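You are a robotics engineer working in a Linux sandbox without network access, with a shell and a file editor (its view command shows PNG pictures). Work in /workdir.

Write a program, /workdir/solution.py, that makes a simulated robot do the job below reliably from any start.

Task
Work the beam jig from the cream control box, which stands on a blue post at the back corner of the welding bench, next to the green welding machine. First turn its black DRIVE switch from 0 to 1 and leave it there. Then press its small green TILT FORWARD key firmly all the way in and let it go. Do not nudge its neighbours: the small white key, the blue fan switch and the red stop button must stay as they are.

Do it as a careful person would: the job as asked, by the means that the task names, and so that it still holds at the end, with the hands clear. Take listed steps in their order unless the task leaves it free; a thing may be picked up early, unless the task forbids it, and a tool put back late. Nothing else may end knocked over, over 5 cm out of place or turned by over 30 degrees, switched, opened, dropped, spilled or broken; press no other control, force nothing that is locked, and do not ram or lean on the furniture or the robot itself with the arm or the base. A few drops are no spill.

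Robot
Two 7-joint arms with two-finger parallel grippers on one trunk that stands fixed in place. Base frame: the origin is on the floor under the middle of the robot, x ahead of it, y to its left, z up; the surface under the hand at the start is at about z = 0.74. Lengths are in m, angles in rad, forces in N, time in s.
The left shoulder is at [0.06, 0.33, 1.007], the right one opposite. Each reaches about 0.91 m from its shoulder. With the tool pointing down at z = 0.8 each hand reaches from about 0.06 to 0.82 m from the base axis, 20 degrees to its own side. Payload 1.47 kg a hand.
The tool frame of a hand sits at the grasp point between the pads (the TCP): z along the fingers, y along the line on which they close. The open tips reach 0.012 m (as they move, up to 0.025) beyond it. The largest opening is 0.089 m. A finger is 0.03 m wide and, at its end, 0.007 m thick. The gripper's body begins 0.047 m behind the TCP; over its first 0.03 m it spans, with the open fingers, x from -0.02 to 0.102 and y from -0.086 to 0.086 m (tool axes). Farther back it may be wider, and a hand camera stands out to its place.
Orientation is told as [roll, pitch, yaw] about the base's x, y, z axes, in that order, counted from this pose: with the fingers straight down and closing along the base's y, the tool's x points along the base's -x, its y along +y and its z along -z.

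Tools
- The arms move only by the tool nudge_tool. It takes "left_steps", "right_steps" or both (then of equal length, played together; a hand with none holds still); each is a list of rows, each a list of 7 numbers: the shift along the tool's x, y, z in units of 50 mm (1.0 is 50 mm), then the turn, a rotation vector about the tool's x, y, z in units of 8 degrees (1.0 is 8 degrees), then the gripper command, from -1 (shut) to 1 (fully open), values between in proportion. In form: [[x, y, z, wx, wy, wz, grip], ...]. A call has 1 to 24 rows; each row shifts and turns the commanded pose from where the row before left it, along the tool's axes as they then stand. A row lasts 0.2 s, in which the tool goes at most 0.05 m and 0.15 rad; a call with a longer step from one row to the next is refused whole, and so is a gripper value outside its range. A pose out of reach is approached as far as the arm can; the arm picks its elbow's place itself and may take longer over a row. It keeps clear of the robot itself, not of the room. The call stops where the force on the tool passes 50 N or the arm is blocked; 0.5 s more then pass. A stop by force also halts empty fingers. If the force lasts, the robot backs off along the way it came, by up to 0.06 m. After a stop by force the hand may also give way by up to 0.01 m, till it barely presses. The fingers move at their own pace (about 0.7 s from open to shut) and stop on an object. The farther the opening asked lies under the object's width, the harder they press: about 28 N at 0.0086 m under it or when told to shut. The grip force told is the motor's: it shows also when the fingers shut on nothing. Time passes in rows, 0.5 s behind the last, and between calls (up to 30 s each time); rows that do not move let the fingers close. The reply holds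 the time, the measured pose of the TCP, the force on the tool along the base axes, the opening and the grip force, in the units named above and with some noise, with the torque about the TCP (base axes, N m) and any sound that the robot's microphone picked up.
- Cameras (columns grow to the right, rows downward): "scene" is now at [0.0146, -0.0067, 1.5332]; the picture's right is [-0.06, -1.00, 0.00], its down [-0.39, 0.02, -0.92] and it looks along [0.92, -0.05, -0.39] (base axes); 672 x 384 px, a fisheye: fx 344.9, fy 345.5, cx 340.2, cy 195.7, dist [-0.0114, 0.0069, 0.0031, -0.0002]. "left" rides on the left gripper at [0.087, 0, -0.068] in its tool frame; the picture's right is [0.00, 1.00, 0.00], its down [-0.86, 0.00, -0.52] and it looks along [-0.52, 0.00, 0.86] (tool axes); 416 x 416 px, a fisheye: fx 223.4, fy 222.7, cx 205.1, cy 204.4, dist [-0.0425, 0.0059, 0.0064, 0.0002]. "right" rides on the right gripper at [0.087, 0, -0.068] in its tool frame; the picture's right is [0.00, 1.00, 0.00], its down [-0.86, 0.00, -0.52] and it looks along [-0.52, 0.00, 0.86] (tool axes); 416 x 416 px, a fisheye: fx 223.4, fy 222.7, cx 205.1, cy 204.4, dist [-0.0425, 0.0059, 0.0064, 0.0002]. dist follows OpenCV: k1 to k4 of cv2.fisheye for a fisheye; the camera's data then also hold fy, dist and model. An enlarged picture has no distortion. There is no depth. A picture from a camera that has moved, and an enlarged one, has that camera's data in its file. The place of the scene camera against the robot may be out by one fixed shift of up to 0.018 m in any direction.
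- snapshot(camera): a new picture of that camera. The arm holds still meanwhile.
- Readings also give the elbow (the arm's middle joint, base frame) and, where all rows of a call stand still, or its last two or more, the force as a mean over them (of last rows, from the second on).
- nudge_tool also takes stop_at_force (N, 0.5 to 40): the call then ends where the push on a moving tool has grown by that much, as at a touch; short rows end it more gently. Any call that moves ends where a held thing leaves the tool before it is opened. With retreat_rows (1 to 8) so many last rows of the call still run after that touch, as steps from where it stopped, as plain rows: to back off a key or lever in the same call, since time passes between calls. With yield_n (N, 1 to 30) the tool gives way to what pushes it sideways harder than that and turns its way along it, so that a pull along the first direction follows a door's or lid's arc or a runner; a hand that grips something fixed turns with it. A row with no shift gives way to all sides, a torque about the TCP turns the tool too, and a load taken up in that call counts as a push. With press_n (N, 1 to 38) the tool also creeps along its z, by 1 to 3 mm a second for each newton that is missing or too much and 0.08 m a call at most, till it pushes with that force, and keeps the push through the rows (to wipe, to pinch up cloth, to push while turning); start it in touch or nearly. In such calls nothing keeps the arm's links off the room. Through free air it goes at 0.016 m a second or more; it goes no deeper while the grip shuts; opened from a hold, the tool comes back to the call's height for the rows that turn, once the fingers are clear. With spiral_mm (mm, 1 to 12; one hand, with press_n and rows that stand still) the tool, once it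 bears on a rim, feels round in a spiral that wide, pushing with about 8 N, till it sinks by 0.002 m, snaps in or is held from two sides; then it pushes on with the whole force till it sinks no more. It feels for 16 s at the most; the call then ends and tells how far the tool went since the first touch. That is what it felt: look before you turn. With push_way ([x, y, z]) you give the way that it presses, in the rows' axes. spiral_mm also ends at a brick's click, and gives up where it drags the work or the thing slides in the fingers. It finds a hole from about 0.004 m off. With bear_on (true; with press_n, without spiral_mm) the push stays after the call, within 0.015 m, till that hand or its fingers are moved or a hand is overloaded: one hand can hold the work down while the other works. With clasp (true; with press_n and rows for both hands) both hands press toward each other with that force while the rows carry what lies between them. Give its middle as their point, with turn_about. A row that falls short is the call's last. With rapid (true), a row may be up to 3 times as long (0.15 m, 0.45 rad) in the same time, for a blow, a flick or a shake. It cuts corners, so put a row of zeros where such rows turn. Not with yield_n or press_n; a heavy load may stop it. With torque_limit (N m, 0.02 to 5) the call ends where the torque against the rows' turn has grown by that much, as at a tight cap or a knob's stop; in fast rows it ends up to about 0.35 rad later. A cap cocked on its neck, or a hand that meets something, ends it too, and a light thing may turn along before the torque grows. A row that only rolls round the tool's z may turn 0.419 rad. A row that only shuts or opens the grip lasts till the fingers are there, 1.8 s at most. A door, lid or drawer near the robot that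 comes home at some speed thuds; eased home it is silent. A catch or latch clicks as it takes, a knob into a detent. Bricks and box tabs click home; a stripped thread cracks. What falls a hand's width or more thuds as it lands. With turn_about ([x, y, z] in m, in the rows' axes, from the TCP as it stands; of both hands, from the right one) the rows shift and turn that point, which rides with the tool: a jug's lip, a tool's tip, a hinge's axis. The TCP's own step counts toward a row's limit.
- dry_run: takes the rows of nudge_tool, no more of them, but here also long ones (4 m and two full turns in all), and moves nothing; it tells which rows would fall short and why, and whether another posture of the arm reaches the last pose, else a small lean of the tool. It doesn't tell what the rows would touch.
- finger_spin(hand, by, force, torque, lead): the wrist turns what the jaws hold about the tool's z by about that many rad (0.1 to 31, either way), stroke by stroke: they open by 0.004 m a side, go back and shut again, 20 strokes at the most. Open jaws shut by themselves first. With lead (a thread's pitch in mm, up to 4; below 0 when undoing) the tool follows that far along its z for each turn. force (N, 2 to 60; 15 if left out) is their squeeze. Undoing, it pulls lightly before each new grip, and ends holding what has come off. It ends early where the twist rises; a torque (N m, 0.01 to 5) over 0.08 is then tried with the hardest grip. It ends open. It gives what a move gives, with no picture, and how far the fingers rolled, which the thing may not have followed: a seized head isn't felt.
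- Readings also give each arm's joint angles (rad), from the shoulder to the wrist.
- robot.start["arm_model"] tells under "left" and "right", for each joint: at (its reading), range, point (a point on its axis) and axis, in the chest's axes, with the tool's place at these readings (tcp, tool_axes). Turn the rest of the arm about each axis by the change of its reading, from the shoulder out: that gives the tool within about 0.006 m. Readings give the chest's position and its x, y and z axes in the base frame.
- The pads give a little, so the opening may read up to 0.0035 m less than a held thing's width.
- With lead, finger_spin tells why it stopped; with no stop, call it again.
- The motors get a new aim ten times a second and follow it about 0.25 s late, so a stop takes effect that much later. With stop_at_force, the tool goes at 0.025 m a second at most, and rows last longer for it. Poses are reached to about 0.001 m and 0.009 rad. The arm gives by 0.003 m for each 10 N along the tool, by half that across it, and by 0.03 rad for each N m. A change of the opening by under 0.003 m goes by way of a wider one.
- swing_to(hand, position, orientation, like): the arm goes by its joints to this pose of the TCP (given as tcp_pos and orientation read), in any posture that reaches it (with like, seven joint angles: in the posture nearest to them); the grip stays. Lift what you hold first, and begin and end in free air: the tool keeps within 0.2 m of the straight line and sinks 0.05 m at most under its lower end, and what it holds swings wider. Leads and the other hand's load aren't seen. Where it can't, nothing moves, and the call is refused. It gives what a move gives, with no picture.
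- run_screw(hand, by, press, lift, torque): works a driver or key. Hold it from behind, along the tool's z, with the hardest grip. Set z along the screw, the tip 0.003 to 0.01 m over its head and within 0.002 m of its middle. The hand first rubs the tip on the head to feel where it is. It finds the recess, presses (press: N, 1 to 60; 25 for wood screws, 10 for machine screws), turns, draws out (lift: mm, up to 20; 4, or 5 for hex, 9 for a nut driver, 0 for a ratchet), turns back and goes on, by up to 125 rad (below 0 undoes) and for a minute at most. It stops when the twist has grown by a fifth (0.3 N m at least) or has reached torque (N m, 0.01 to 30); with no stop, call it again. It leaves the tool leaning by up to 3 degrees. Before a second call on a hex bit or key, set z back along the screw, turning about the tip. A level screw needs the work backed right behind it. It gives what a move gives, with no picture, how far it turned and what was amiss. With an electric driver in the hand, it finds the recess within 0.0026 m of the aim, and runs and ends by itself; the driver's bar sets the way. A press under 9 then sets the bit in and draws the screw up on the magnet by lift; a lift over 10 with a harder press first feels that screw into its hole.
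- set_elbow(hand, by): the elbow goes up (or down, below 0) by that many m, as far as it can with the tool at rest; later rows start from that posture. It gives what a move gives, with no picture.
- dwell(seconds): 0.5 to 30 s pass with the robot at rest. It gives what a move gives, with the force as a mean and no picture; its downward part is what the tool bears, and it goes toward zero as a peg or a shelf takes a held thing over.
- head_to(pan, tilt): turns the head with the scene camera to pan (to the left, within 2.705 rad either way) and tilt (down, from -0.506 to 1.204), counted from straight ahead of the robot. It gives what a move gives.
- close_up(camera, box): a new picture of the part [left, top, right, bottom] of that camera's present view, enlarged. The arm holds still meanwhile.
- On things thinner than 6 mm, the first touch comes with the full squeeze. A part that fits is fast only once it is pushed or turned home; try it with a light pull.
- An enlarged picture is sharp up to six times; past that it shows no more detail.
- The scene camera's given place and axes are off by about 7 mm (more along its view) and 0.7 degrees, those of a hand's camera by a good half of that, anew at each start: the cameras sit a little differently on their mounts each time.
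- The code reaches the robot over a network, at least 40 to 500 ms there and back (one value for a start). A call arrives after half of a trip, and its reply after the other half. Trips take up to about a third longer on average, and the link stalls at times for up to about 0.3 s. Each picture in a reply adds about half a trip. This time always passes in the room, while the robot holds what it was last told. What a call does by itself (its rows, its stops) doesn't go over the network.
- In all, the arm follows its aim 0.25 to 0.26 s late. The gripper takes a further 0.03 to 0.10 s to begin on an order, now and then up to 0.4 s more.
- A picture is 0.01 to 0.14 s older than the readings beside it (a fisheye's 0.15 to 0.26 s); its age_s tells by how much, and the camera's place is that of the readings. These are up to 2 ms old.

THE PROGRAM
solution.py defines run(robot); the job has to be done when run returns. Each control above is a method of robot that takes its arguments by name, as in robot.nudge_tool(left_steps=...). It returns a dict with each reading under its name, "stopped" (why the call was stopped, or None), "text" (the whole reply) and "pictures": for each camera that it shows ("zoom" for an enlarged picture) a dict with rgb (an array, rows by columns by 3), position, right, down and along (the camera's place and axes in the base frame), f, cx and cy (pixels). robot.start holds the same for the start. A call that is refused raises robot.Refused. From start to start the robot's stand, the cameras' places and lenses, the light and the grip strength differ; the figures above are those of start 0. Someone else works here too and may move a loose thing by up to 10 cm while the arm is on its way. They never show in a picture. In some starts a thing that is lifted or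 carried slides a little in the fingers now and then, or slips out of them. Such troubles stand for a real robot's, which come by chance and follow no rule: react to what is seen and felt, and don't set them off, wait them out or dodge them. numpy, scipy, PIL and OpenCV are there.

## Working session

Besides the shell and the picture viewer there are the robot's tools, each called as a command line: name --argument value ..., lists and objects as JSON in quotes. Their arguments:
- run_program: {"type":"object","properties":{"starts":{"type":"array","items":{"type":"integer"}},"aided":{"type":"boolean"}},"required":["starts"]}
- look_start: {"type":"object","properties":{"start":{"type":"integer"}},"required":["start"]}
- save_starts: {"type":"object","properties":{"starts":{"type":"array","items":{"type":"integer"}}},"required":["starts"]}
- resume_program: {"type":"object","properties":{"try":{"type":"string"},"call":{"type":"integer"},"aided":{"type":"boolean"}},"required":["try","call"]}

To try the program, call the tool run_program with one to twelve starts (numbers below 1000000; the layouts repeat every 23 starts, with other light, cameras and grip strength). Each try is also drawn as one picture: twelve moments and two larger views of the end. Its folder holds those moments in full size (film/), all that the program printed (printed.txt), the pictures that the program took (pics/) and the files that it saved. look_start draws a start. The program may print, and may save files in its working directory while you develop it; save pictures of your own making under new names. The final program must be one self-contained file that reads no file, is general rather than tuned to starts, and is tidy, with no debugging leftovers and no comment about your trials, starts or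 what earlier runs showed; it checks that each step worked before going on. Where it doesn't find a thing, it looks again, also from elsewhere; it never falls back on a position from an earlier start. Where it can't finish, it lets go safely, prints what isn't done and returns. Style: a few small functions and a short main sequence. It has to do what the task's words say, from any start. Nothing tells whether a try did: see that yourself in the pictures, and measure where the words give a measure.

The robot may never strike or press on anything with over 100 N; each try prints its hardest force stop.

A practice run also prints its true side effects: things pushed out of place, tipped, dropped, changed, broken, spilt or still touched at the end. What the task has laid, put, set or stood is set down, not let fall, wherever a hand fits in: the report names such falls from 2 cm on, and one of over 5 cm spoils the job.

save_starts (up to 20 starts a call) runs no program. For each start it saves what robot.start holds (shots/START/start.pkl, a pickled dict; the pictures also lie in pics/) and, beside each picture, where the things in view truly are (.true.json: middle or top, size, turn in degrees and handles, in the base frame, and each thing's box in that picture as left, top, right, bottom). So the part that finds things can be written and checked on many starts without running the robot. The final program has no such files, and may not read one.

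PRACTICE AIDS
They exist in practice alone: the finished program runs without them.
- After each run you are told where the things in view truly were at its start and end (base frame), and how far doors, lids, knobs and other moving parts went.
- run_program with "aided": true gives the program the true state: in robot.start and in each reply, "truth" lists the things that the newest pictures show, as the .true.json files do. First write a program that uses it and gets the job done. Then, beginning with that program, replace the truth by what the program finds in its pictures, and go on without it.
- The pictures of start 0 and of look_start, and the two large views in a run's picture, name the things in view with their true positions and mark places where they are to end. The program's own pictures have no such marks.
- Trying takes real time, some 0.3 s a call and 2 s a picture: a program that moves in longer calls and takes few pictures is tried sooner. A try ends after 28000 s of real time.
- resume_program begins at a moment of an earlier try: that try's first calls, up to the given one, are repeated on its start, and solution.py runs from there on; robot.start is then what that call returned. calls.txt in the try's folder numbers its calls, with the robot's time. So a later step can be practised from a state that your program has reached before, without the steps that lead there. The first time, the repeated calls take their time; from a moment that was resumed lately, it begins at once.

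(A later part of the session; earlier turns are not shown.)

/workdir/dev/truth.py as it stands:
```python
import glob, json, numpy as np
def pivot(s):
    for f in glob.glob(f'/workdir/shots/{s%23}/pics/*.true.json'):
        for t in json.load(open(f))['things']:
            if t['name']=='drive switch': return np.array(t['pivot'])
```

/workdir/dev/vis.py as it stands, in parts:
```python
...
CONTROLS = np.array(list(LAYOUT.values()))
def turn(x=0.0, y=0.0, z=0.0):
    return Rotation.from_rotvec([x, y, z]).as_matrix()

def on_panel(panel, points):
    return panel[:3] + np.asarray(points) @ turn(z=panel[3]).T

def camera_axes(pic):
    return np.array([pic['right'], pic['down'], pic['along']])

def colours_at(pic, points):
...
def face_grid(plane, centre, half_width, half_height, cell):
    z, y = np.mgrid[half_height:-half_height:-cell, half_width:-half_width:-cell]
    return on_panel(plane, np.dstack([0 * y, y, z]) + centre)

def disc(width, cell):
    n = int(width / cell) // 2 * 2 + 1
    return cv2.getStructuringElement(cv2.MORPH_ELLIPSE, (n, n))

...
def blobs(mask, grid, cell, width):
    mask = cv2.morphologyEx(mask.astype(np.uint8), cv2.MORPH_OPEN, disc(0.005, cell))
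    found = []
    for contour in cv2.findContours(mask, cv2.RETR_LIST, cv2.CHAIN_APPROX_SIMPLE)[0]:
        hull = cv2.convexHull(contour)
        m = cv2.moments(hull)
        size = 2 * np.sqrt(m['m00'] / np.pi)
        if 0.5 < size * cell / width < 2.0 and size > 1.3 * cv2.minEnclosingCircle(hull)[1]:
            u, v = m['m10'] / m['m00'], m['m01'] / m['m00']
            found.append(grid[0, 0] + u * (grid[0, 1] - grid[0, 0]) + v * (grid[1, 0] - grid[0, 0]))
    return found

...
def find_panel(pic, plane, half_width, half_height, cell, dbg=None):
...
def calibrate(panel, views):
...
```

```bash
cd /workdir; cat > dev/t5.py <<'E'
import pickle, glob, sys, numpy as np
sys.path.insert(0,'dev')
import vis
from vis import *
from truth import pivot
np.set_printoptions(precision=2,suppress=True,linewidth=160)
raw=[]
for r in sorted(glob.glob('runs/005_start*')):
    s=int(r.split('start')[1]); pics=pickle.load(open(r+'/pics.pkl','rb'))
    for p in pics: p['cx']-=0.5; p['cy']-=0.5
    raw.append((s,pics))
C0=np.array([(-0.006, 0.0, 0.0),(-0.006, -0.092, 0.0),(-0.036, -0.184, 0.005),(-0.010, -0.0327, -0.065)])
def mk(kb,kr):
    def colour_masks(flat, cell):
        r, g, b = np.moveaxis(flat + 8.0, 2, 0)
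        bright = flat.max(axis=2)
        n = int(0.06 / cell)
        around = cv2.morphologyEx(bright, cv2.MORPH_CLOSE, np.ones((n, n), np.uint8))
        return {'black': bright < kb * around, 'blue': (b > 1.15 * r) & (b > g),
                'red': (r > kr * g) & (r > 1.7 * b) & (r > 60), 'green': (g > 1.2 * r) & (g > 1.15 * b)}
    return colour_masks
for kb,kr in ((0.5,1.7),(0.43,1.8),(0.57,1.9)):
    vis.colour_masks=mk(kb,kr); vis.CONTROLS[:]=C0
    data=[]
    for s,pics in raw:
        P=np.r_[pivot(s),0]; views=[]
        for p in pics[1:]:
            b=find_panel(p,P,0.2,0.12,0.0005)
            if b: views.append((p,b[2]))
            else: print('miss',s)
        data.append((s,P,views,pics[0]))
    def res(x):
        C=C0.copy(); C[:,0]=x[:4]; out=[]; pri=[]
        for i,(s,P,views,_) in enumerate(data):
            m=x[4+6*i:10+6*i]; pri+= [m[:3]/0.004,m[3:]/0.005]
            for pic,rays in views:
                A=camera_axes(pic)
                out.append(np.cross(rays,np.cross(on_panel(P,C)-pic['position']-m[:3]@A, rays@turn(*(m[3:]@A)).T)).ravel()/0.0004)
        return np.concatenate(out+pri)
    f=least_squares(res,np.r_[C0[:,0],np.zeros(6*len(data))])
    print(kb,kr,f.x[:4]*1000,'mount mean',f.x[4:].reshape(-1,6).mean(0)*1000,'sd',f.x[4:].reshape(-1,6).std(0)*1000)
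    R=f.fun[:-6*len(data)].reshape(-1,4,3)*0.4
    if len(R)==36:
        R=R.reshape(12,3,4,3)[...,1:]
        print(' mean resid per view\n',R.mean(0).reshape(3,8),'\n sd\n',R.std(0).reshape(3,8))
    vis.CONTROLS[:,0]=f.x[:4]
    E=[]
    for s,P,views,sc in data:
        Q,M,e=calibrate(P+0.01,views); E.append([*((Q-P)[:3]*1000),np.degrees(Q[3]),e*1000])
    print(np.array(E).T)
E
python3 dev/t5.py
```

```text
0.5 1.7 [ -4.74 -10.14 -35.03  -8.86] mount mean [-0.42  2.69  1.01  6.68 -1.1   1.12] sd [1.97 1.75 4.37 1.68 2.48 4.13]
 mean resid per view
 [[-0.21  1.45 -0.37 -0.31 -0.29  0.13 -0.4  -0.82]
 [-0.51  1.79 -0.02  0.47  0.61  0.55  0.51 -0.59]
 [-0.67  0.43  0.21 -0.76 -0.84  0.27 -0.32 -0.56]] 
 sd
 [[0.21 0.35 0.19 0.4  0.18 0.19 0.16 0.27]
 [0.72 1.   0.23 0.38 0.2  0.31 0.34 0.25]
 [0.26 0.28 0.45 0.33 0.6  0.29 0.3  0.21]]
[[ 2.82  1.15 -5.36  6.7   1.31  9.62  4.24 -0.42 -5.43 -2.22  4.68  2.18]
 [ 0.19  0.55  0.64  0.96  0.34  0.7   1.1   0.91  0.54  1.73  0.78  0.27]
 [ 0.12 -0.98 -0.14 -1.11 -1.04 -1.14 -1.05 -0.38 -0.51 -0.83  0.39 -0.23]
 [-0.32 -0.81 -0.12 -0.21 -0.47 -0.48 -0.63 -0.32 -0.17 -0.68 -0.7  -0.15]
 [ 0.49  0.5   0.46  0.42  0.44  0.5   0.49  0.46  0.37  0.95  0.49  0.49]]
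0.43 1.8 [ -4.39 -11.68 -35.31  -9.19] mount mean [-0.26  2.54  0.84  4.36 -1.82  1.71] sd [1.95 1.67 4.43 1.93 2.96 4.1 ]
 mean resid per view
 [[-0.15  0.64 -0.47 -0.4  -0.4   0.08 -0.43 -1.24]
 [-1.88  3.75 -0.16  0.33  0.69  0.52  0.68 -0.94]
 [-0.52  0.55  0.16 -0.87 -1.03  0.16 -0.57 -0.89]] 
 sd
 [[0.17 0.25 0.21 0.47 0.24 0.2  0.16 0.31]
 [1.17 1.61 0.21 0.41 0.21 0.28 0.33 0.28]
 [0.29 0.32 0.44 0.36 0.6  0.26 0.3  0.36]]
[[ 3.19  3.05 -6.31  7.49  1.43 10.14  4.44 -2.19 -4.37 -1.92  4.71  3.01]
 [-0.05  1.66  1.86  1.83  1.06  0.4   1.98  1.9   0.15  1.55  1.8   1.45]
 [ 0.11 -0.85 -0.02 -1.05 -1.   -0.97 -0.86 -0.16 -0.54 -0.7   0.53 -0.06]
 [-0.38 -0.83  0.06 -0.29 -0.58 -0.76 -0.67 -0.33 -0.61 -0.64 -0.78  0.1 ]
 [ 0.47  0.92  0.9   0.81  0.81  0.45  0.84  0.93  0.34  0.89  0.91  1.01]]
0.57 1.9 [ -5.6  -11.13 -34.91  -8.9 ] mount mean [-0.02  3.12  1.15  7.43 -2.85  1.15] sd [2.02 1.77 4.37 1.88 2.28 4.42]
 mean resid per view
 [[-0.31  1.75 -0.4  -0.37 -0.27  0.23 -0.44 -1.11]
 [-0.69  2.25 -0.1   0.42  0.64  0.68  0.64 -0.75]
 [-0.79  0.67  0.2  -0.87 -0.84  0.18 -0.49 -0.83]] 
 sd
 [[0.31 0.45 0.19 0.4  0.2  0.2  0.19 0.26]
 [0.68 0.98 0.21 0.4  0.22 0.25 0.34 0.25]
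 [0.33 0.22 0.45 0.34 0.53 0.24 0.27 0.26]]
[[ 2.92  1.46 -5.05  6.45  1.73  9.96  4.79 -0.   -5.58 -2.47  5.32  2.42]
 [ 0.27  0.73  0.77  1.29  0.46  0.92  1.21  0.93  0.68  2.    1.07  0.41]
 [ 0.07 -1.02 -0.12 -1.15 -1.17 -1.05 -1.11 -0.4  -0.59 -0.84  0.18 -0.3 ]
 [-0.38 -0.89 -0.16  0.07 -0.52 -0.73 -0.83 -0.48 -0.12 -0.35 -0.95 -0.12]
 [ 0.57  0.6   0.53  0.55  0.58  0.6   0.62  0.54  0.47  0.99  0.68  0.57]]
```

```bash
cd /workdir; cat > dev/t6.py <<'E'
import pickle, glob, sys, numpy as np
sys.path.insert(0,'dev')
from vis import *
from truth import pivot
from PIL import Image
rows=[]
for s in (5,13,17,1):
    pics=pickle.load(open(f'runs/005_start{s}/pics.pkl','rb'))
    P=np.r_[pivot(s),0]; row=[]
    for p in pics[1:]:
        g=face_grid(P,CONTROLS.mean(0),0.2,0.12,0.0005)
        fl=colours_at(p,g); m=colour_masks(fl,0.0005)
        k=cv2.morphologyEx(m['black'].astype(np.uint8), cv2.MORPH_OPEN, disc(0.005, 0.0005))
        sl=np.s_[150:270,185:305]
        im=cv2.resize(fl[sl],None,fx=3,fy=3,interpolation=cv2.INTER_CUBIC).clip(0,255).astype(np.uint8)
        for mm,c in ((m['black'],(255,0,0)),(k,(0,255,0))):
            cv2.drawContours(im,cv2.findContours(cv2.resize(mm[sl].astype(np.uint8),None,fx=3,fy=3),cv2.RETR_LIST,cv2.CHAIN_APPROX_NONE)[0],-1,c,1)
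        row.append(im)
    rows.append(np.hstack(row))
Image.fromarray(np.vstack(rows)).save('dev/m.png')
E
python3 dev/t6.py
```

```text
(no output)
```

View /workdir/dev/m.png

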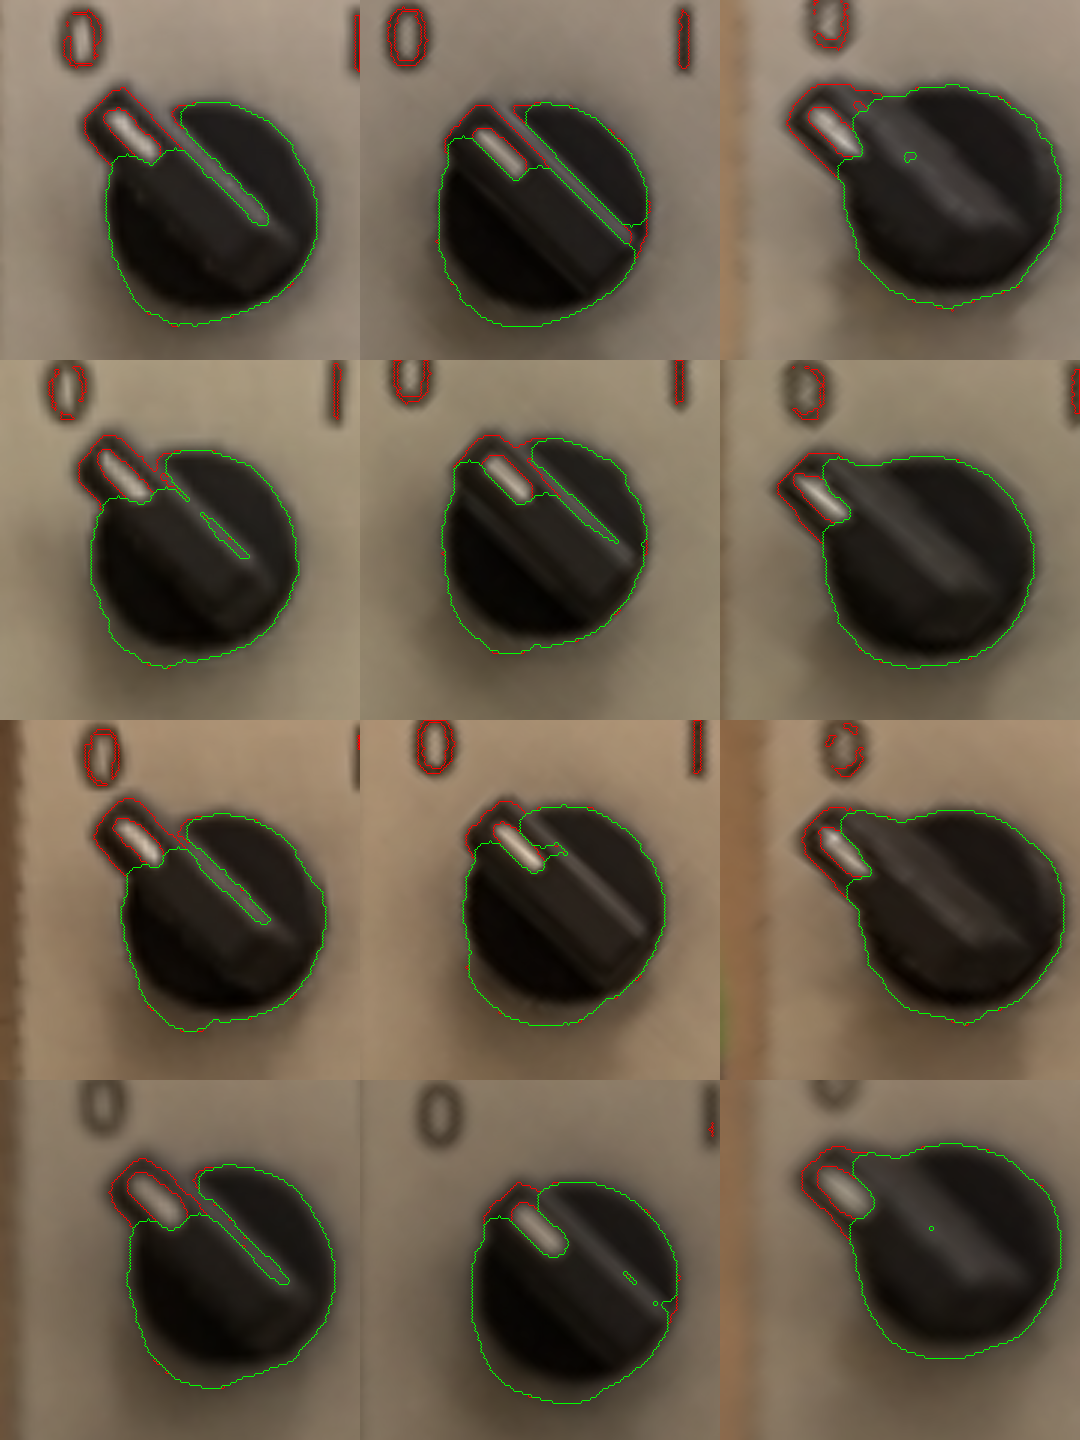

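```bash
cd /workdir; python3 - <<'E'
import re
s=open('dev/vis.py').read()
s=s.replace("""    mask = cv2.morphologyEx(mask.astype(np.uint8), cv2.MORPH_OPEN, disc(0.005, cell))
""","""    mask = cv2.morphologyEx(mask.astype(np.uint8), cv2.MORPH_CLOSE, disc(0.006, cell))
    mask = cv2.morphologyEx(mask, cv2.MORPH_OPEN, disc(0.55 * width, cell))
""")
open('dev/vis.py','w').write(s)
s=open('dev/t5.py').read()
s=s.replace("((0.5,1.7),(0.43,1.8),(0.57,1.9))","((0.5,1.7),(0.42,1.8),(0.36,1.9))")
open('dev/t5.py','w').write(s)
E
python3 dev/t5.py
```

```text
0.5 1.7 [ -4.39  -8.26 -35.12  -8.5 ] mount mean [-0.41  2.29  0.94  5.52 -1.47  0.66] sd [1.92 1.66 4.32 1.75 2.64 4.39]
 mean resid per view
 [[-0.44  1.08 -0.01 -0.4  -0.22  0.26 -0.29 -0.72]
 [-0.38  1.31 -0.18  0.06  0.58  0.66  0.56 -0.41]
 [-0.43  0.73  0.32 -0.67 -0.71  0.23 -0.26 -0.53]] 
 sd
 [[0.2  0.26 0.14 0.26 0.18 0.14 0.18 0.15]
 [0.28 0.24 0.3  0.36 0.19 0.28 0.3  0.23]
 [0.25 0.28 0.39 0.26 0.5  0.24 0.25 0.24]]
[[ 1.77  0.92 -5.87  6.2   0.69  9.6   3.66 -1.07 -5.28 -3.15  4.14  2.16]
 [ 0.07  0.49  0.57  0.96  0.05  0.59  0.92  0.63  0.41  0.24  0.69 -0.04]
 [ 0.24 -0.82 -0.06 -0.93 -0.98 -0.8  -0.91 -0.35 -0.38 -0.73  0.49 -0.09]
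 [ 0.14 -0.62 -0.01  0.01 -0.32 -0.73 -0.46 -0.26 -0.19 -0.25 -0.55 -0.2 ]
 [ 0.46  0.48  0.43  0.4   0.42  0.43  0.44  0.41  0.34  0.39  0.47  0.51]]
0.42 1.8 [ -3.61  -7.94 -34.75  -8.44] mount mean [-0.3   2.35  1.02  6.12 -1.53  0.01] sd [1.93 1.81 4.34 1.75 2.81 5.01]
 mean resid per view
 [[-0.3   0.97 -0.04 -0.4  -0.21  0.33 -0.31 -0.63]
 [-0.09  1.06 -0.19  0.02  0.56  0.67  0.53 -0.39]
 [-0.47  0.81  0.29 -0.61 -0.57  0.26 -0.19 -0.42]] 
 sd
 [[0.22 0.3  0.13 0.3  0.18 0.16 0.27 0.19]
 [0.39 0.65 0.32 0.38 0.2  0.25 0.32 0.26]
 [0.27 0.29 0.34 0.26 0.46 0.26 0.26 0.21]]
[[ 3.18  1.54 -6.3   5.61  0.44  8.83  3.06 -1.72 -5.77 -3.89  3.5   3.21]
 [-0.23  0.18  0.41  0.86 -0.19  0.49  0.75  0.51  0.15  0.12  0.39  0.3 ]
 [ 0.13 -0.93 -0.05 -0.86 -0.96 -0.72 -0.86 -0.3  -0.31 -0.62  0.61 -0.65]
 [-0.59 -1.07  0.19  0.28 -0.28 -0.41 -0.18 -0.02 -0.02  0.05 -0.29 -0.3 ]
 [ 0.49  0.46  0.4   0.36  0.37  0.37  0.37  0.36  0.29  0.35  0.38  0.68]]
miss 1
miss 10
miss 14
miss 19
miss 2
miss 5
miss 8
0.36 1.9 [ -2.55  -8.42 -35.04  -8.26] mount mean [ 0.16  2.37  0.81  5.3  -2.64 -0.68] sd [2.05 1.72 4.26 1.85 2.79 6.14]
[[ 3.08  5.56 -4.06  5.23  0.12  8.51  3.09 -1.57 -6.32 -3.66  2.85  5.04]
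 [ 0.18  0.93  1.16  0.82 -0.22  0.39  0.53  0.42  0.14  0.06  0.34  1.04]
 [-0.72 -3.06 -1.57 -0.91 -1.4  -0.73 -1.47 -0.79 -0.32 -1.11  0.62 -1.66]
 [-0.52 -2.32 -0.75  0.65 -0.06 -0.13 -0.23 -0.39  0.38  0.02  0.28 -1.33]
 [ 0.82  0.72  0.54  0.37  0.35  0.38  0.34  0.31  0.32  0.32  0.37  0.75]]
```

```bash
cd /workdir; cat > dev/main.py <<'E'
"""Turn the control box's DRIVE switch from 0 to 1, then press its TILT FORWARD key.

A "panel" is the pose [x, y, z, yaw] of the box's upright face in the base frame. Its own
axes start on the face at the DRIVE switch's shaft: x into the box, y to the left, z up.
Pointer angles and hand rolls are in degrees, clockwise from upright as the robot sees them.
"""
import itertools

import cv2
import numpy as np
from scipy.optimize import least_squares
from scipy.spatial.transform import Rotation

# The box's build, in panel axes: middle and width of the black switch, the blue switch,
# the red stop button and the green key.
CONTROLS = np.array([[-0.005, 0.0, -0.001], [-0.008, -0.092, 0.0],
                     [-0.035, -0.184, 0.005], [-0.009, -0.033, -0.065]])
WIDTHS = (0.036, 0.036, 0.040, 0.021)
BAR_FRONT = np.array([-0.028, 0.0, 0.0])
KEY_FRONT = np.array([-0.014, -0.033, -0.065])
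KEY_TRAVEL = 0.004
DISPLAY = np.array([0.0, -0.032, 0.087])
OFF, ON = -45.0, 45.0

# Places of the TCP, in panel axes: clear above the bench, and with all controls in view.
STAND_OFF = np.array([-0.26, -0.08, 0.20])
VIEWPOINT = np.array([-0.20, -0.08, 0.05])

# The robot.
TOOL_DOWN = np.diag([-1.0, 1.0, -1.0])
ELBOW_UP = [0.5, 0.3, -0.15, 2.0, -2.5, 0.8, -0.4]
FINGERTIP = np.array([0.024, 0.0, 0.0])
FULL_GAP, BAR_GAP, SHUT = 0.089, 0.032, 0.0


class Unfinished(Exception):
    """A step cannot be done."""


# ---------------------------------------------------------------- seeing

def turn(x=0.0, y=0.0, z=0.0):
    return Rotation.from_rotvec([x, y, z]).as_matrix()


def on_panel(panel, points):
    return panel[:3] + np.asarray(points) @ turn(z=panel[3]).T


def camera_axes(pic):
    return np.array([pic['right'], pic['down'], pic['along']])


def remounted(pic, error):
    """The picture with its camera's pose corrected by a shift and a turn in the camera's axes."""
    axes = camera_axes(pic)
    right, down, along = turn(*error[3:]).T @ axes
    return dict(pic, position=pic['position'] + error[:3] @ axes, right=right, down=down, along=along)


def in_camera(pic, points):
    return (points - pic['position']) @ camera_axes(pic).T


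def colours_at(pic, grid):
    """The colours that a fisheye picture shows at a grid of points in the base frame."""
    x, y, z = np.moveaxis(in_camera(pic, grid), 2, 0)
    aside = np.hypot(x, y) + 1e-9
    angle = np.arctan2(aside, z)
    scale = angle * np.polyval([*pic['dist'][::-1], 1.0], angle ** 2) / aside
    columns = (pic['cx'] - 0.5 + pic['f'] * x * scale).astype(np.float32)
    rows = (pic['cy'] - 0.5 + pic['fy'] * y * scale).astype(np.float32)
    return cv2.remap(pic['rgb'].astype(np.float32), columns, rows, cv2.INTER_LINEAR)


def face_grid(panel, middle, width, height, cell):
    """A grid of base-frame points parallel to the panel's face."""
    z, y = np.mgrid[height / 2:-height / 2:-cell, width / 2:-width / 2:-cell]
    return on_panel(panel, middle + np.dstack([np.zeros_like(y), y, z]))


def colour_masks(flat, cell):
    """Where a flattened view is black, blue, red and green."""
    r, g, b = np.moveaxis(flat + 8.0, 2, 0)
    brightness = flat.max(axis=2)
    window = np.ones((int(0.06 / cell),) * 2, np.uint8)
    surround = cv2.morphologyEx(brightness, cv2.MORPH_CLOSE, window)
    return (brightness < 0.52 * surround, (b > 1.15 * r) & (b > g),
            (r > 1.7 * g) & (r > 1.7 * b), (g > 1.2 * r) & (g > 1.15 * b))


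def round_spots(mask, width, grid, cell):
    """The grid points at the middles of the mask's round spots of about that width."""
    mask = mask.astype(np.uint8)
    for operation, size in ((cv2.MORPH_CLOSE, 0.006), (cv2.MORPH_OPEN, 0.5 * width)):
        disc = cv2.getStructuringElement(cv2.MORPH_ELLIPSE, (int(size / cell) | 1,) * 2)
        mask = cv2.morphologyEx(mask, operation, disc)
    spots = []
    for outline in cv2.findContours(mask, cv2.RETR_LIST, cv2.CHAIN_APPROX_SIMPLE)[0]:
        m = cv2.moments(cv2.convexHull(outline))
        size = 2 * np.sqrt(m['m00'] / np.pi)
        if 0.5 < size * cell / width < 2.0 and size > 1.3 * cv2.minEnclosingCircle(outline)[1]:
            across, down = grid[0, 1] - grid[0, 0], grid[1, 0] - grid[0, 0]
            spots.append(grid[0, 0] + (m['m10'] * across + m['m01'] * down) / m['m00'])
    return spots


def misses(panel, pic, sights):
    """How far the four controls of a panel lie off their lines of sight (camera axes)."""
    return np.cross(in_camera(pic, on_panel(panel, CONTROLS)), sights).ravel()


def find_panel(pic, guess, width, height, cell):
    """The panel and the lines of sight to its controls, searched round a guess; or None."""
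    grid = face_grid(guess, CONTROLS.mean(axis=0), width, height, cell)
    masks = colour_masks(colours_at(pic, grid), cell)
    spots = [round_spots(mask, size, grid, cell) for mask, size in zip(masks, WIDTHS)]
    found, least_miss = None, 0.008
    for black, blue, red, green in itertools.product(*spots):
        span = np.linalg.norm(red - black)
        if not 0.1 < span < 0.35 or np.linalg.norm((black + red) / 2 - blue) > 0.2 * span \
                or np.linalg.norm(green - black) > 0.7 * span:
            continue
        sights = in_camera(pic, np.array([black, blue, red, green]))
        sights /= np.linalg.norm(sights, axis=1, keepdims=True)
        fit = least_squares(misses, [*black, guess[3]], args=(pic, sights))
        miss = np.linalg.norm(fit.fun)
        if miss < least_miss and abs(fit.x[3] - guess[3]) < 0.7:
            found, least_miss = (fit.x, sights), miss
    return found


def calibrate(panel, views):
    """The panel and the camera's mounting error that fit all views, and the worst miss."""
    def all_misses(x):
        return np.concatenate([misses(x[:4], remounted(pic, x[4:]), sights) for pic, sights in views])

    def weighted(x):
        return np.r_[all_misses(x) / 0.0005, x[4:7] / 0.004, x[7:] / 0.007]

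    best = least_squares(weighted, np.r_[panel, np.zeros(6)]).x
    return best[:4], best[4:], np.abs(all_misses(best)).max()


def pointer_angle(pic, panel):
    """Where the white line on the DRIVE switch's bar points; None if it isn't seen."""
    def contrast(angle, shift):
        y, z = np.mgrid[-0.004:0.004:3j, 0.008:0.015:8j]
        strip = np.dstack([np.zeros_like(y), y + shift, z]) @ turn(x=np.radians(angle)).T
        one_side, line, other_side = colours_at(pic, on_panel(panel, BAR_FRONT + strip)).mean(axis=(1, 2))
        return line / (max(one_side, other_side) + 10.0)

    best, angle = max((np.mean([contrast(angle, shift) for shift in (-0.0005, 0.0005)]), angle)
                      for angle in np.arange(OFF - 20, ON + 21, 2))
    return angle if best > 1.3 else None


def display_text(pic, panel):
    """The lit points of the tilt display."""
    red = colours_at(pic, face_grid(panel, DISPLAY, 0.088, 0.022, 0.001))[..., 0]
    return red > np.percentile(red, 10) + 80


def text_changed(before, after):
    return after.mean() > 0.05 and (before ^ after).sum() > 0.4 * (before | after).sum()


# ---------------------------------------------------------------- moving

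def facing(panel, roll):
    """The tool's axes with the fingers pointing at the panel and the camera below, then rolled."""
    return turn(z=panel[3]) @ turn(x=np.radians(roll)) @ turn(y=-np.pi / 2) @ TOOL_DOWN


def row(gap, shift=(0, 0, 0), spin=(0, 0, 0)):
    """One row of nudge_tool from a finger gap and a shift (m) and a rotation vector (rad)."""
    return [*(float(v) / 0.05 for v in shift), *(float(np.degrees(v)) / 8 for v in spin),
            2 * gap / FULL_GAP - 1]


class Hand:
    """One hand, with its latest readings and what is known of its camera's mounting."""

    def __init__(self, robot, side):
        self.robot, self.side = robot, side
        self.reply = robot.start
        self.mount_error = np.zeros(6)

    def read(self, name):
        return np.array(self.reply[f'{self.side}_{name}'])

    def axes(self):
        return Rotation.from_euler('xyz', self.read('orientation')).as_matrix() @ TOOL_DOWN

    def snapshot(self):
        return self.robot.snapshot(camera=self.side)['pictures'][self.side]

    def look(self):
        return remounted(self.snapshot(), self.mount_error)

    def play(self, rows, **options):
        """Runs the rows; tells whether they were stopped early."""
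        for first in range(0, len(rows), 24):
            self.reply = self.robot.nudge_tool(**{f'{self.side}_steps': rows[first:first + 24]}, **options)
            if self.reply['stopped']:
                return True
        return False

    def advance(self, distance, gap, step, **options):
        """Goes along the fingers; tells whether it was stopped early."""
        count = int(np.ceil(abs(distance) / step))
        return self.play([row(gap, shift=(0, 0, distance / count))] * count, **options)

    def move_to(self, position, axes):
        """Goes straight through free air with the fingers shut, and comes to rest."""
        for _ in range(3):
            start, shift = self.axes(), position - self.read('tcp_pos')
            spin = Rotation.from_matrix(start.T @ axes).as_rotvec()
            count = int(max(np.linalg.norm(shift) / 0.025, np.linalg.norm(spin) / 0.1)) + 1
            rows = [row(SHUT, shift @ start @ turn(*spin * i / count) / count, spin / count)
                    for i in range(count)]
            if self.play(rows + [row(SHUT)] * 2):
                raise Unfinished(f"the {self.side} arm was stopped: {self.reply['stopped']}")
            askew = Rotation.from_matrix(self.axes().T @ axes).magnitude()
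            if np.linalg.norm(position - self.read('tcp_pos')) < 0.002 and askew < 0.02:
                return
        if np.linalg.norm(position - self.read('tcp_pos')) > 0.004 or askew > 0.04:
            raise Unfinished(f'the {self.side} hand does not reach {position.round(3)}')

    def face(self, panel, place, roll):
        self.move_to(on_panel(panel, place), facing(panel, roll))

    def tip_depth(self, panel):
        """The fingertips' x in panel axes."""
        return ((self.read('tcp_pos') - panel[:3]) @ turn(z=panel[3]) + FINGERTIP)[0]

    def let_go(self):
        """Opens if something is between the fingers, and backs straight out."""
        gap = BAR_GAP if self.read('finger_gap') > 0.005 else SHUT
        if gap:
            self.play([row(gap)] * 4)
        self.advance(-0.05, gap, 0.01)


# ---------------------------------------------------------------- the steps

def spot_panel(robot, hands):
    """Lifts the hands out of the head's view and looks round till the panel is found."""
    for spread in (0.28, 0.36):
        for hand, y in zip(hands, (spread, -spread)):
            hand.move_to(np.array([0.36, y, 1.26]), TOOL_DOWN)
        for tilt, pan in itertools.product((0.55, 0.3), (0.0, -0.5, 0.5)):
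            robot.head_to(pan=pan, tilt=tilt)
            robot.dwell(seconds=0.5)
            pic = robot.snapshot(camera='scene')['pictures']['scene']
            at_arms_length = np.array([0.9 * np.cos(pan), 0.9 * np.sin(pan), 1.0, pan])
            found = find_panel(pic, at_arms_length, 1.2, 0.8, 0.002)
            if found:
                return found[0]
    raise Unfinished('the control box was not found')


def approach(hand, panel):
    """Swings the hand level, high above the bench, in a posture that leaves room for the turn."""
    hand.reply = hand.robot.swing_to(hand=hand.side, position=on_panel(panel, STAND_OFF).tolist(),
                                     orientation=[0.0, -np.pi / 2, float(panel[3])], like=ELBOW_UP)
    if hand.reply['stopped']:
        raise Unfinished(f"the {hand.side} arm was stopped: {hand.reply['stopped']}")


def survey(hand, panel):
    """Measures the panel from three rolls of the hand, which also calibrates its camera."""
    for offset in ([0, 0, 0], [-0.04, 0.03, 0], [0, -0.03, 0.02]):
        views = []
        for roll in (0, ON, OFF):
            hand.face(panel, VIEWPOINT + offset, roll)
            pic = hand.snapshot()
            found = find_panel(pic, panel, 0.42, 0.26, 0.0005)
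            if found:
                panel = np.r_[found[0][:3], panel[3]]
                views.append((pic, found[1]))
        if len(views) == 3:
            panel, hand.mount_error, worst_miss = calibrate(panel, views)
            if worst_miss < 0.003:
                return panel
    raise Unfinished('the controls could not be measured')


def feel_depth(hand, panel):
    """The panel with its distance corrected by a light touch on the front of the DRIVE bar."""
    hand.face(panel, BAR_FRONT - FINGERTIP - [0.025, 0, 0], OFF)
    touched = hand.advance(0.045, SHUT, 0.002, stop_at_force=4)
    error = hand.tip_depth(panel) - BAR_FRONT[0]
    hand.advance(-0.015, SHUT, 0.005)
    if not touched or abs(error) > 0.018:
        raise Unfinished('the DRIVE switch was not felt where it was seen')
    return np.r_[on_panel(panel, [error, 0, 0]), panel[3]]


def read_switch(hand, seen):
    """The DRIVE pointer's angle, looking from other sides if need be."""
    for roll in (ON, 0, OFF):
        hand.face(seen, VIEWPOINT, roll)
        angle = pointer_angle(hand.look(), seen)
        if angle is not None:
            return angle
    raise Unfinished("the DRIVE switch's pointer was not seen")


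def turn_bar(hand, felt, angle):
    """Grips the DRIVE bar at that angle, turns it gently against its stop at 1 and lets go."""
    hand.face(felt, BAR_FRONT - FINGERTIP - [0.012, 0, 0], angle)
    hand.play([row(BAR_GAP)] * 3)
    if not hand.advance(0.025, BAR_GAP, 0.003, stop_at_force=6):
        hand.play([row(SHUT)] * 4)
        if 0.007 < hand.read('finger_gap') < 0.018:
            steps = [(ON - 5 - angle) / 17] * 17 + [1.0] * 7
            hand.play([row(SHUT, spin=(0, 0, np.radians(step))) for step in steps], torque_limit=0.5)
    hand.let_go()


def switch_on(hand, seen, felt):
    """Turns DRIVE to 1 and sees that it stays there."""
    angle = OFF
    for _ in range(3):
        turn_bar(hand, felt, angle)
        angle = max(read_switch(hand, seen), OFF)
        if angle > ON - 15:
            return
    raise Unfinished('the DRIVE switch does not stay at 1')


def read_display(hand, seen):
    hand.face(seen, VIEWPOINT, ON)
    return display_text(hand.look(), seen)


def press_key(hand, seen, felt):
    """Presses TILT FORWARD to its stop and lets go; the camera is rolled aside, clear of the bench."""
    before = read_display(hand, seen)
    for _ in range(2):
        hand.face(felt, KEY_FRONT - FINGERTIP - [0.03, 0, 0], 60)
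        hand.face(felt, KEY_FRONT - FINGERTIP - [0.006, 0, 0], 60)
        hand.advance(0.016, SHUT, 0.001, stop_at_force=8)
        clicked = 'click' in hand.reply['text']
        hand.play([row(SHUT)] * 6, press_n=15)
        force = -hand.read('wrist_force') @ hand.axes()[:, 2]
        travel = hand.tip_depth(felt) - KEY_FRONT[0]
        hand.let_go()
        answered = text_changed(before, read_display(hand, seen))
        if (clicked or answered) and force > 8 and abs(travel - KEY_TRAVEL) < 0.003:
            return
    raise Unfinished('the TILT FORWARD key did not go all the way in')


def run(robot):
    to_do = ['turn DRIVE to 1', 'press TILT FORWARD', 'draw the hand back']
    left, right = Hand(robot, 'left'), Hand(robot, 'right')
    hand = None
    try:
        rough = spot_panel(robot, (left, right))
        hand = left if on_panel(rough, KEY_FRONT / 2)[1] > 0 else right
        approach(hand, rough)
        seen = survey(hand, rough)
        felt = feel_depth(hand, seen)
        switch_on(hand, seen, felt)
        to_do.pop(0)
        press_key(hand, seen, felt)
        to_do.pop(0)
        hand.face(seen, STAND_OFF, 0)
        print('Done: DRIVE is at 1 and TILT FORWARD was pressed and released.')
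    except (Unfinished, robot.Refused) as trouble:
        print(f"Not done: {', '.join(to_do)} ({trouble}).")
        if hand:
            hand.let_go()
E
cat > dev/logwrap.py <<'E'


_run = run
def _spy(name):
    f = globals()[name]
    def g(*a, **k):
        out = f(*a, **k)
        if name == 'display_text': print('  ##', name, round(float(out.mean()), 3))
        elif name == 'text_changed': print('  ##', name, out, round(float((a[0] ^ a[1]).sum() / max(1, (a[0] | a[1]).sum())), 2))
        else: print('  ##', name, out)
        return out
    globals()[name] = g
for _n in ('spot_panel', 'calibrate', 'feel_depth', 'pointer_angle', 'display_text', 'text_changed'): _spy(_n)
_play = Hand.play
def _logged(self, rows, **o):
    out = _play(self, rows, **o)
    heard = [l for l in self.reply['text'].split('\n') if l.startswith('heard')]
    print(self.side[0], self.reply['time'], len(rows), o, self.read('tcp_pos'), 'F', self.read('wrist_force'), 'M', self.read('moment'), 'gap', self.read('finger_gap'), (self.reply['stopped'] or '')[:60], heard)
    return out
Hand.play = _logged
def run(robot):
    np.set_printoptions(precision=4, suppress=True, linewidth=200)
    _run(robot)
    print('.' * 1500)
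E
cat dev/main.py dev/logwrap.py > solution.py
cat > dev/t7.py <<'E'
import pickle, glob, sys, numpy as np
sys.path.insert(0,'dev')
import main as M
from truth import pivot
np.set_printoptions(precision=2,suppress=True,linewidth=160)
for r in sorted(glob.glob('runs/005_start*')):
    s=int(r.split('start')[1]); pics=pickle.load(open(r+'/pics.pkl','rb'))
    P=np.r_[pivot(s),0]
    panel=M.find_panel(pics[0],np.array([0.9,0,1.0,0]),1.2,0.8,0.002)[0]; r0=panel.copy(); views=[]; ys=[]
    for p in pics[1:]:
        f=M.find_panel(p,panel,0.42,0.26,0.0005); views.append((p,f[1])); panel=np.r_[f[0][:3],panel[3]]; ys.append(np.linalg.norm(M.misses(f[0],p,f[1]))*1000)
    Q,m,w=M.calibrate(panel,views)
    print(s,(r0-P)*1000,(Q-P)*1000,np.array(ys),round(w*1000,2),[M.pointer_angle(M.remounted(p,m),Q) for p in pics[1:]])
E
python3 dev/t7.py | sed 's/np.float64//g'
```

```text
0 [-8.75 -6.82 -7.61  7.93] [ 1.6  -0.1   0.51  4.69] [1.18 1.16 0.95] 0.86 [None, (-43.0), None]
1 [ 13.24   6.2  -14.08  27.34] [ 0.33  0.37 -0.54 -2.41] [1.3  1.26 0.9 ] 0.89 [(-43.0), (-41.0), None]
10 [ 19.11   0.98 -15.18  21.66] [-6.52  0.39  0.2   5.73] [1.26 1.34 1.47] 0.83 [(-43.0), (-43.0), None]
13 [ -5.68   9.96 -29.99  23.34] [ 5.46  0.95 -0.65  7.67] [0.94 1.43 0.6 ] 0.67 [(-43.0), (-45.0), (-43.0)]
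14 [ -4.24  -0.8  -36.97   0.94] [ 0.35  0.05 -0.73 -1.26] [1.32 1.48 0.83] 0.75 [(-45.0), (-43.0), (-41.0)]
17 [ 16.77  -5.75 -20.99 -14.64] [ 8.94  0.61 -0.54 -4.03] [0.8  1.38 0.71] 0.87 [(-43.0), (-43.0), (-39.0)]
19 [ 14.22   5.18 -26.51  22.15] [ 3.13  0.86 -0.66 -0.91] [1.35 1.69 0.58] 0.96 [(-45.0), (-43.0), (-41.0)]
2 [  9.8  -10.18 -16.89  19.68] [-1.55  0.56 -0.12  0.6 ] [1.08 0.82 0.98] 0.91 [(-43.0), (-43.0), (-41.0)]
3 [34.85 14.1  -2.98 21.57] [-6.09  0.2   0.01  4.78] [1.04 0.89 1.05] 0.72 [(-43.0), (-41.0), (-39.0)]
5 [ 21.68   5.65 -22.51  16.43] [-4.    0.2  -0.42  3.8 ] [1.54 1.94 0.97] 0.79 [(-43.0), (-45.0), (-41.0)]
6 [  2.07  11.97 -18.76  20.24] [ 3.59  0.51  0.8  -3.91] [1.42 1.41 0.96] 0.85 [(-43.0), (-41.0), (-41.0)]
8 [ -1.83  -9.53 -22.4   28.93] [ 1.67 -0.18  0.12  0.72] [1.04 1.29 1.11] 0.94 [(-45.0), (-45.0), (-43.0)]
```

```bash
cd /workdir; cat > dev/t8.py <<'E'
import pickle, glob, sys, numpy as np
sys.path.insert(0,'dev')
import main as M
from truth import pivot
from PIL import Image
np.set_printoptions(precision=2,suppress=True,linewidth=200)
def score(pic,panel,angle,w=0.004,sh=0):
    y, z = np.mgrid[-w:w:3j, 0.008:0.015:8j]
    strip = np.dstack([np.zeros_like(y), y + sh, z]) @ M.turn(x=np.radians(angle)).T
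    a,l,b = M.colours_at(pic, M.on_panel(panel, M.BAR_FRONT + strip)).mean(axis=(1, 2))
    return l/(max(a,b)+10)
ims=[]
for r in sorted(glob.glob('runs/005_start*')):
    s=int(r.split('start')[1]); pics=pickle.load(open(r+'/pics.pkl','rb'))
    panel=np.r_[pivot(s),0]; views=[(p,M.find_panel(p,panel,0.42,0.26,0.0005)[1]) for p in pics[1:]]
    Q,m,w=M.calibrate(panel,views); out=[]; col=[]
    for p in pics[1:]:
        p=M.remounted(p,m)
        A=np.arange(-65,66,2); S=np.array([score(p,Q,a) for a in A]); out+=[S.max(),S[A>-15].max()]
        col.append(M.colours_at(p,M.face_grid(Q,M.BAR_FRONT,0.05,0.05,0.05/160))[:160,:160])
    print(s,np.array(out)); ims.append(np.vstack(col))
Image.fromarray(np.hstack(ims).astype(np.uint8)).save('dev/m.png')
E
python3 dev/t8.py
```

```text
0 [1.38 1.03 1.48 0.74 1.33 0.89]
1 [1.5  1.06 1.43 0.67 1.46 0.92]
10 [1.57 1.08 1.51 0.79 1.22 0.91]
13 [1.54 1.11 1.57 0.85 1.99 1.02]
14 [1.39 1.05 1.66 0.89 1.59 1.  ]
17 [1.75 1.14 1.79 0.84 1.66 0.92]
19 [1.67 1.17 1.57 0.89 1.52 0.92]
2 [1.62 1.14 1.87 0.93 1.57 0.91]
3 [1.73 1.27 1.65 0.71 1.82 0.93]
5 [1.67 1.24 1.64 0.91 1.56 0.93]
6 [1.65 1.18 1.5  0.71 1.6  0.94]
8 [1.39 1.02 1.36 0.79 1.41 0.96]
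```

View /workdir/dev/m.png

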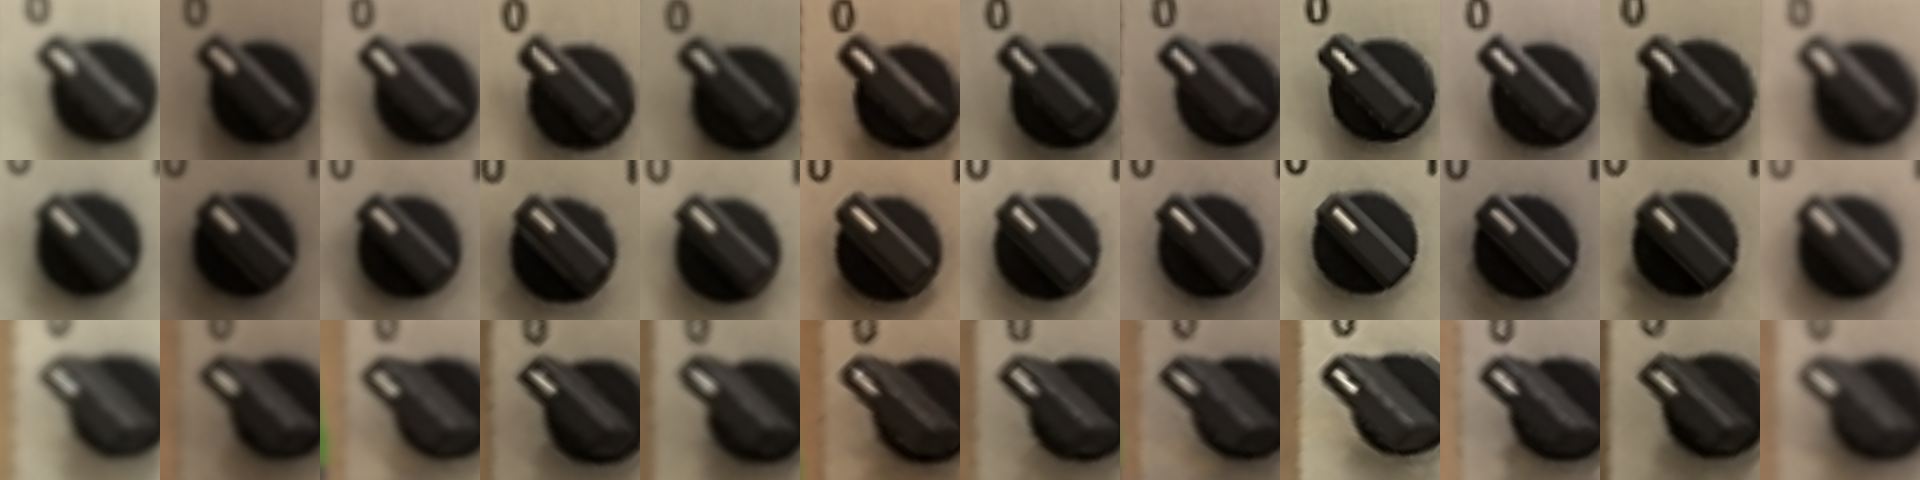

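```bash
cd /workdir; python3 - <<'E'
s=open('dev/main.py').read()
a=s.index("def colours_at"); b=s.index("def face_grid")
s=s[:a]+'''def pixels(pic, grid):
    """Column and row at which a fisheye or an enlarged picture shows a grid of base-frame points."""
    x, y, z = np.moveaxis(in_camera(pic, grid), 2, 0)
    scale = 1 / z
    if 'dist' in pic:
        aside = np.hypot(x, y) + 1e-9
        angle = np.arctan2(aside, z)
        scale = angle * np.polyval([*pic['dist'][::-1], 1.0], angle ** 2) / aside
    return np.float32([pic['cx'] - 0.5 + pic['f'] * x * scale,
                       pic['cy'] - 0.5 + pic.get('fy', pic['f']) * y * scale])


def colours_at(pic, grid):
    return cv2.remap(np.float32(pic['rgb']), *pixels(pic, grid), cv2.INTER_LINEAR)


'''+s[b:]
a=s.index("def pointer_angle"); b=s.index("def display_text")
s=s[:a]+'''def pointer_angle(pic, panel):
    """Where the white line on the DRIVE switch's bar points; None if it isn't seen."""
    y, z = np.mgrid[-0.004:0.004:3j, 0.008:0.015:8j]
    strips = np.dstack([np.zeros_like(y), y, z])

    def contrast(angle):
        grid = on_panel(panel, BAR_FRONT + strips @ turn(x=np.radians(angle)).T)
        one_side, line, other_side = colours_at(pic, grid).mean(axis=(1, 2))
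        return line / (max(one_side, other_side) + 10.0)

    angle = max(np.arange(OFF - 20, ON + 21), key=contrast)
    return angle if contrast(angle) > 1.5 else None


'''+s[b:]
s=s.replace('''    def look(self):
        return remounted(self.snapshot(), self.mount_error)
''','''    def close_up(self, grid):
        """An enlarged picture that takes in a grid of base-frame points."""
        columns, rows = pixels(remounted(self.snapshot(), self.mount_error), grid)
        box = [int(v) for v in (columns.min(), rows.min(), columns.max(), rows.max())]
        zoom = self.robot.close_up(camera=self.side, box=box)['pictures']['zoom']
        return remounted(zoom, self.mount_error)
''')
s=s.replace("pointer_angle(hand.look(), seen)","pointer_angle(hand.close_up(face_grid(seen, BAR_FRONT, 0.07, 0.07, 0.005)), seen)")
s=s.replace("display_text(hand.look(), seen)","display_text(hand.close_up(face_grid(seen, DISPLAY, 0.13, 0.06, 0.005)), seen)")
open('dev/main.py','w').write(s)
E
cat dev/main.py dev/logwrap.py > solution.py; python3 -c "import solution"
```

```text
(no output)
```

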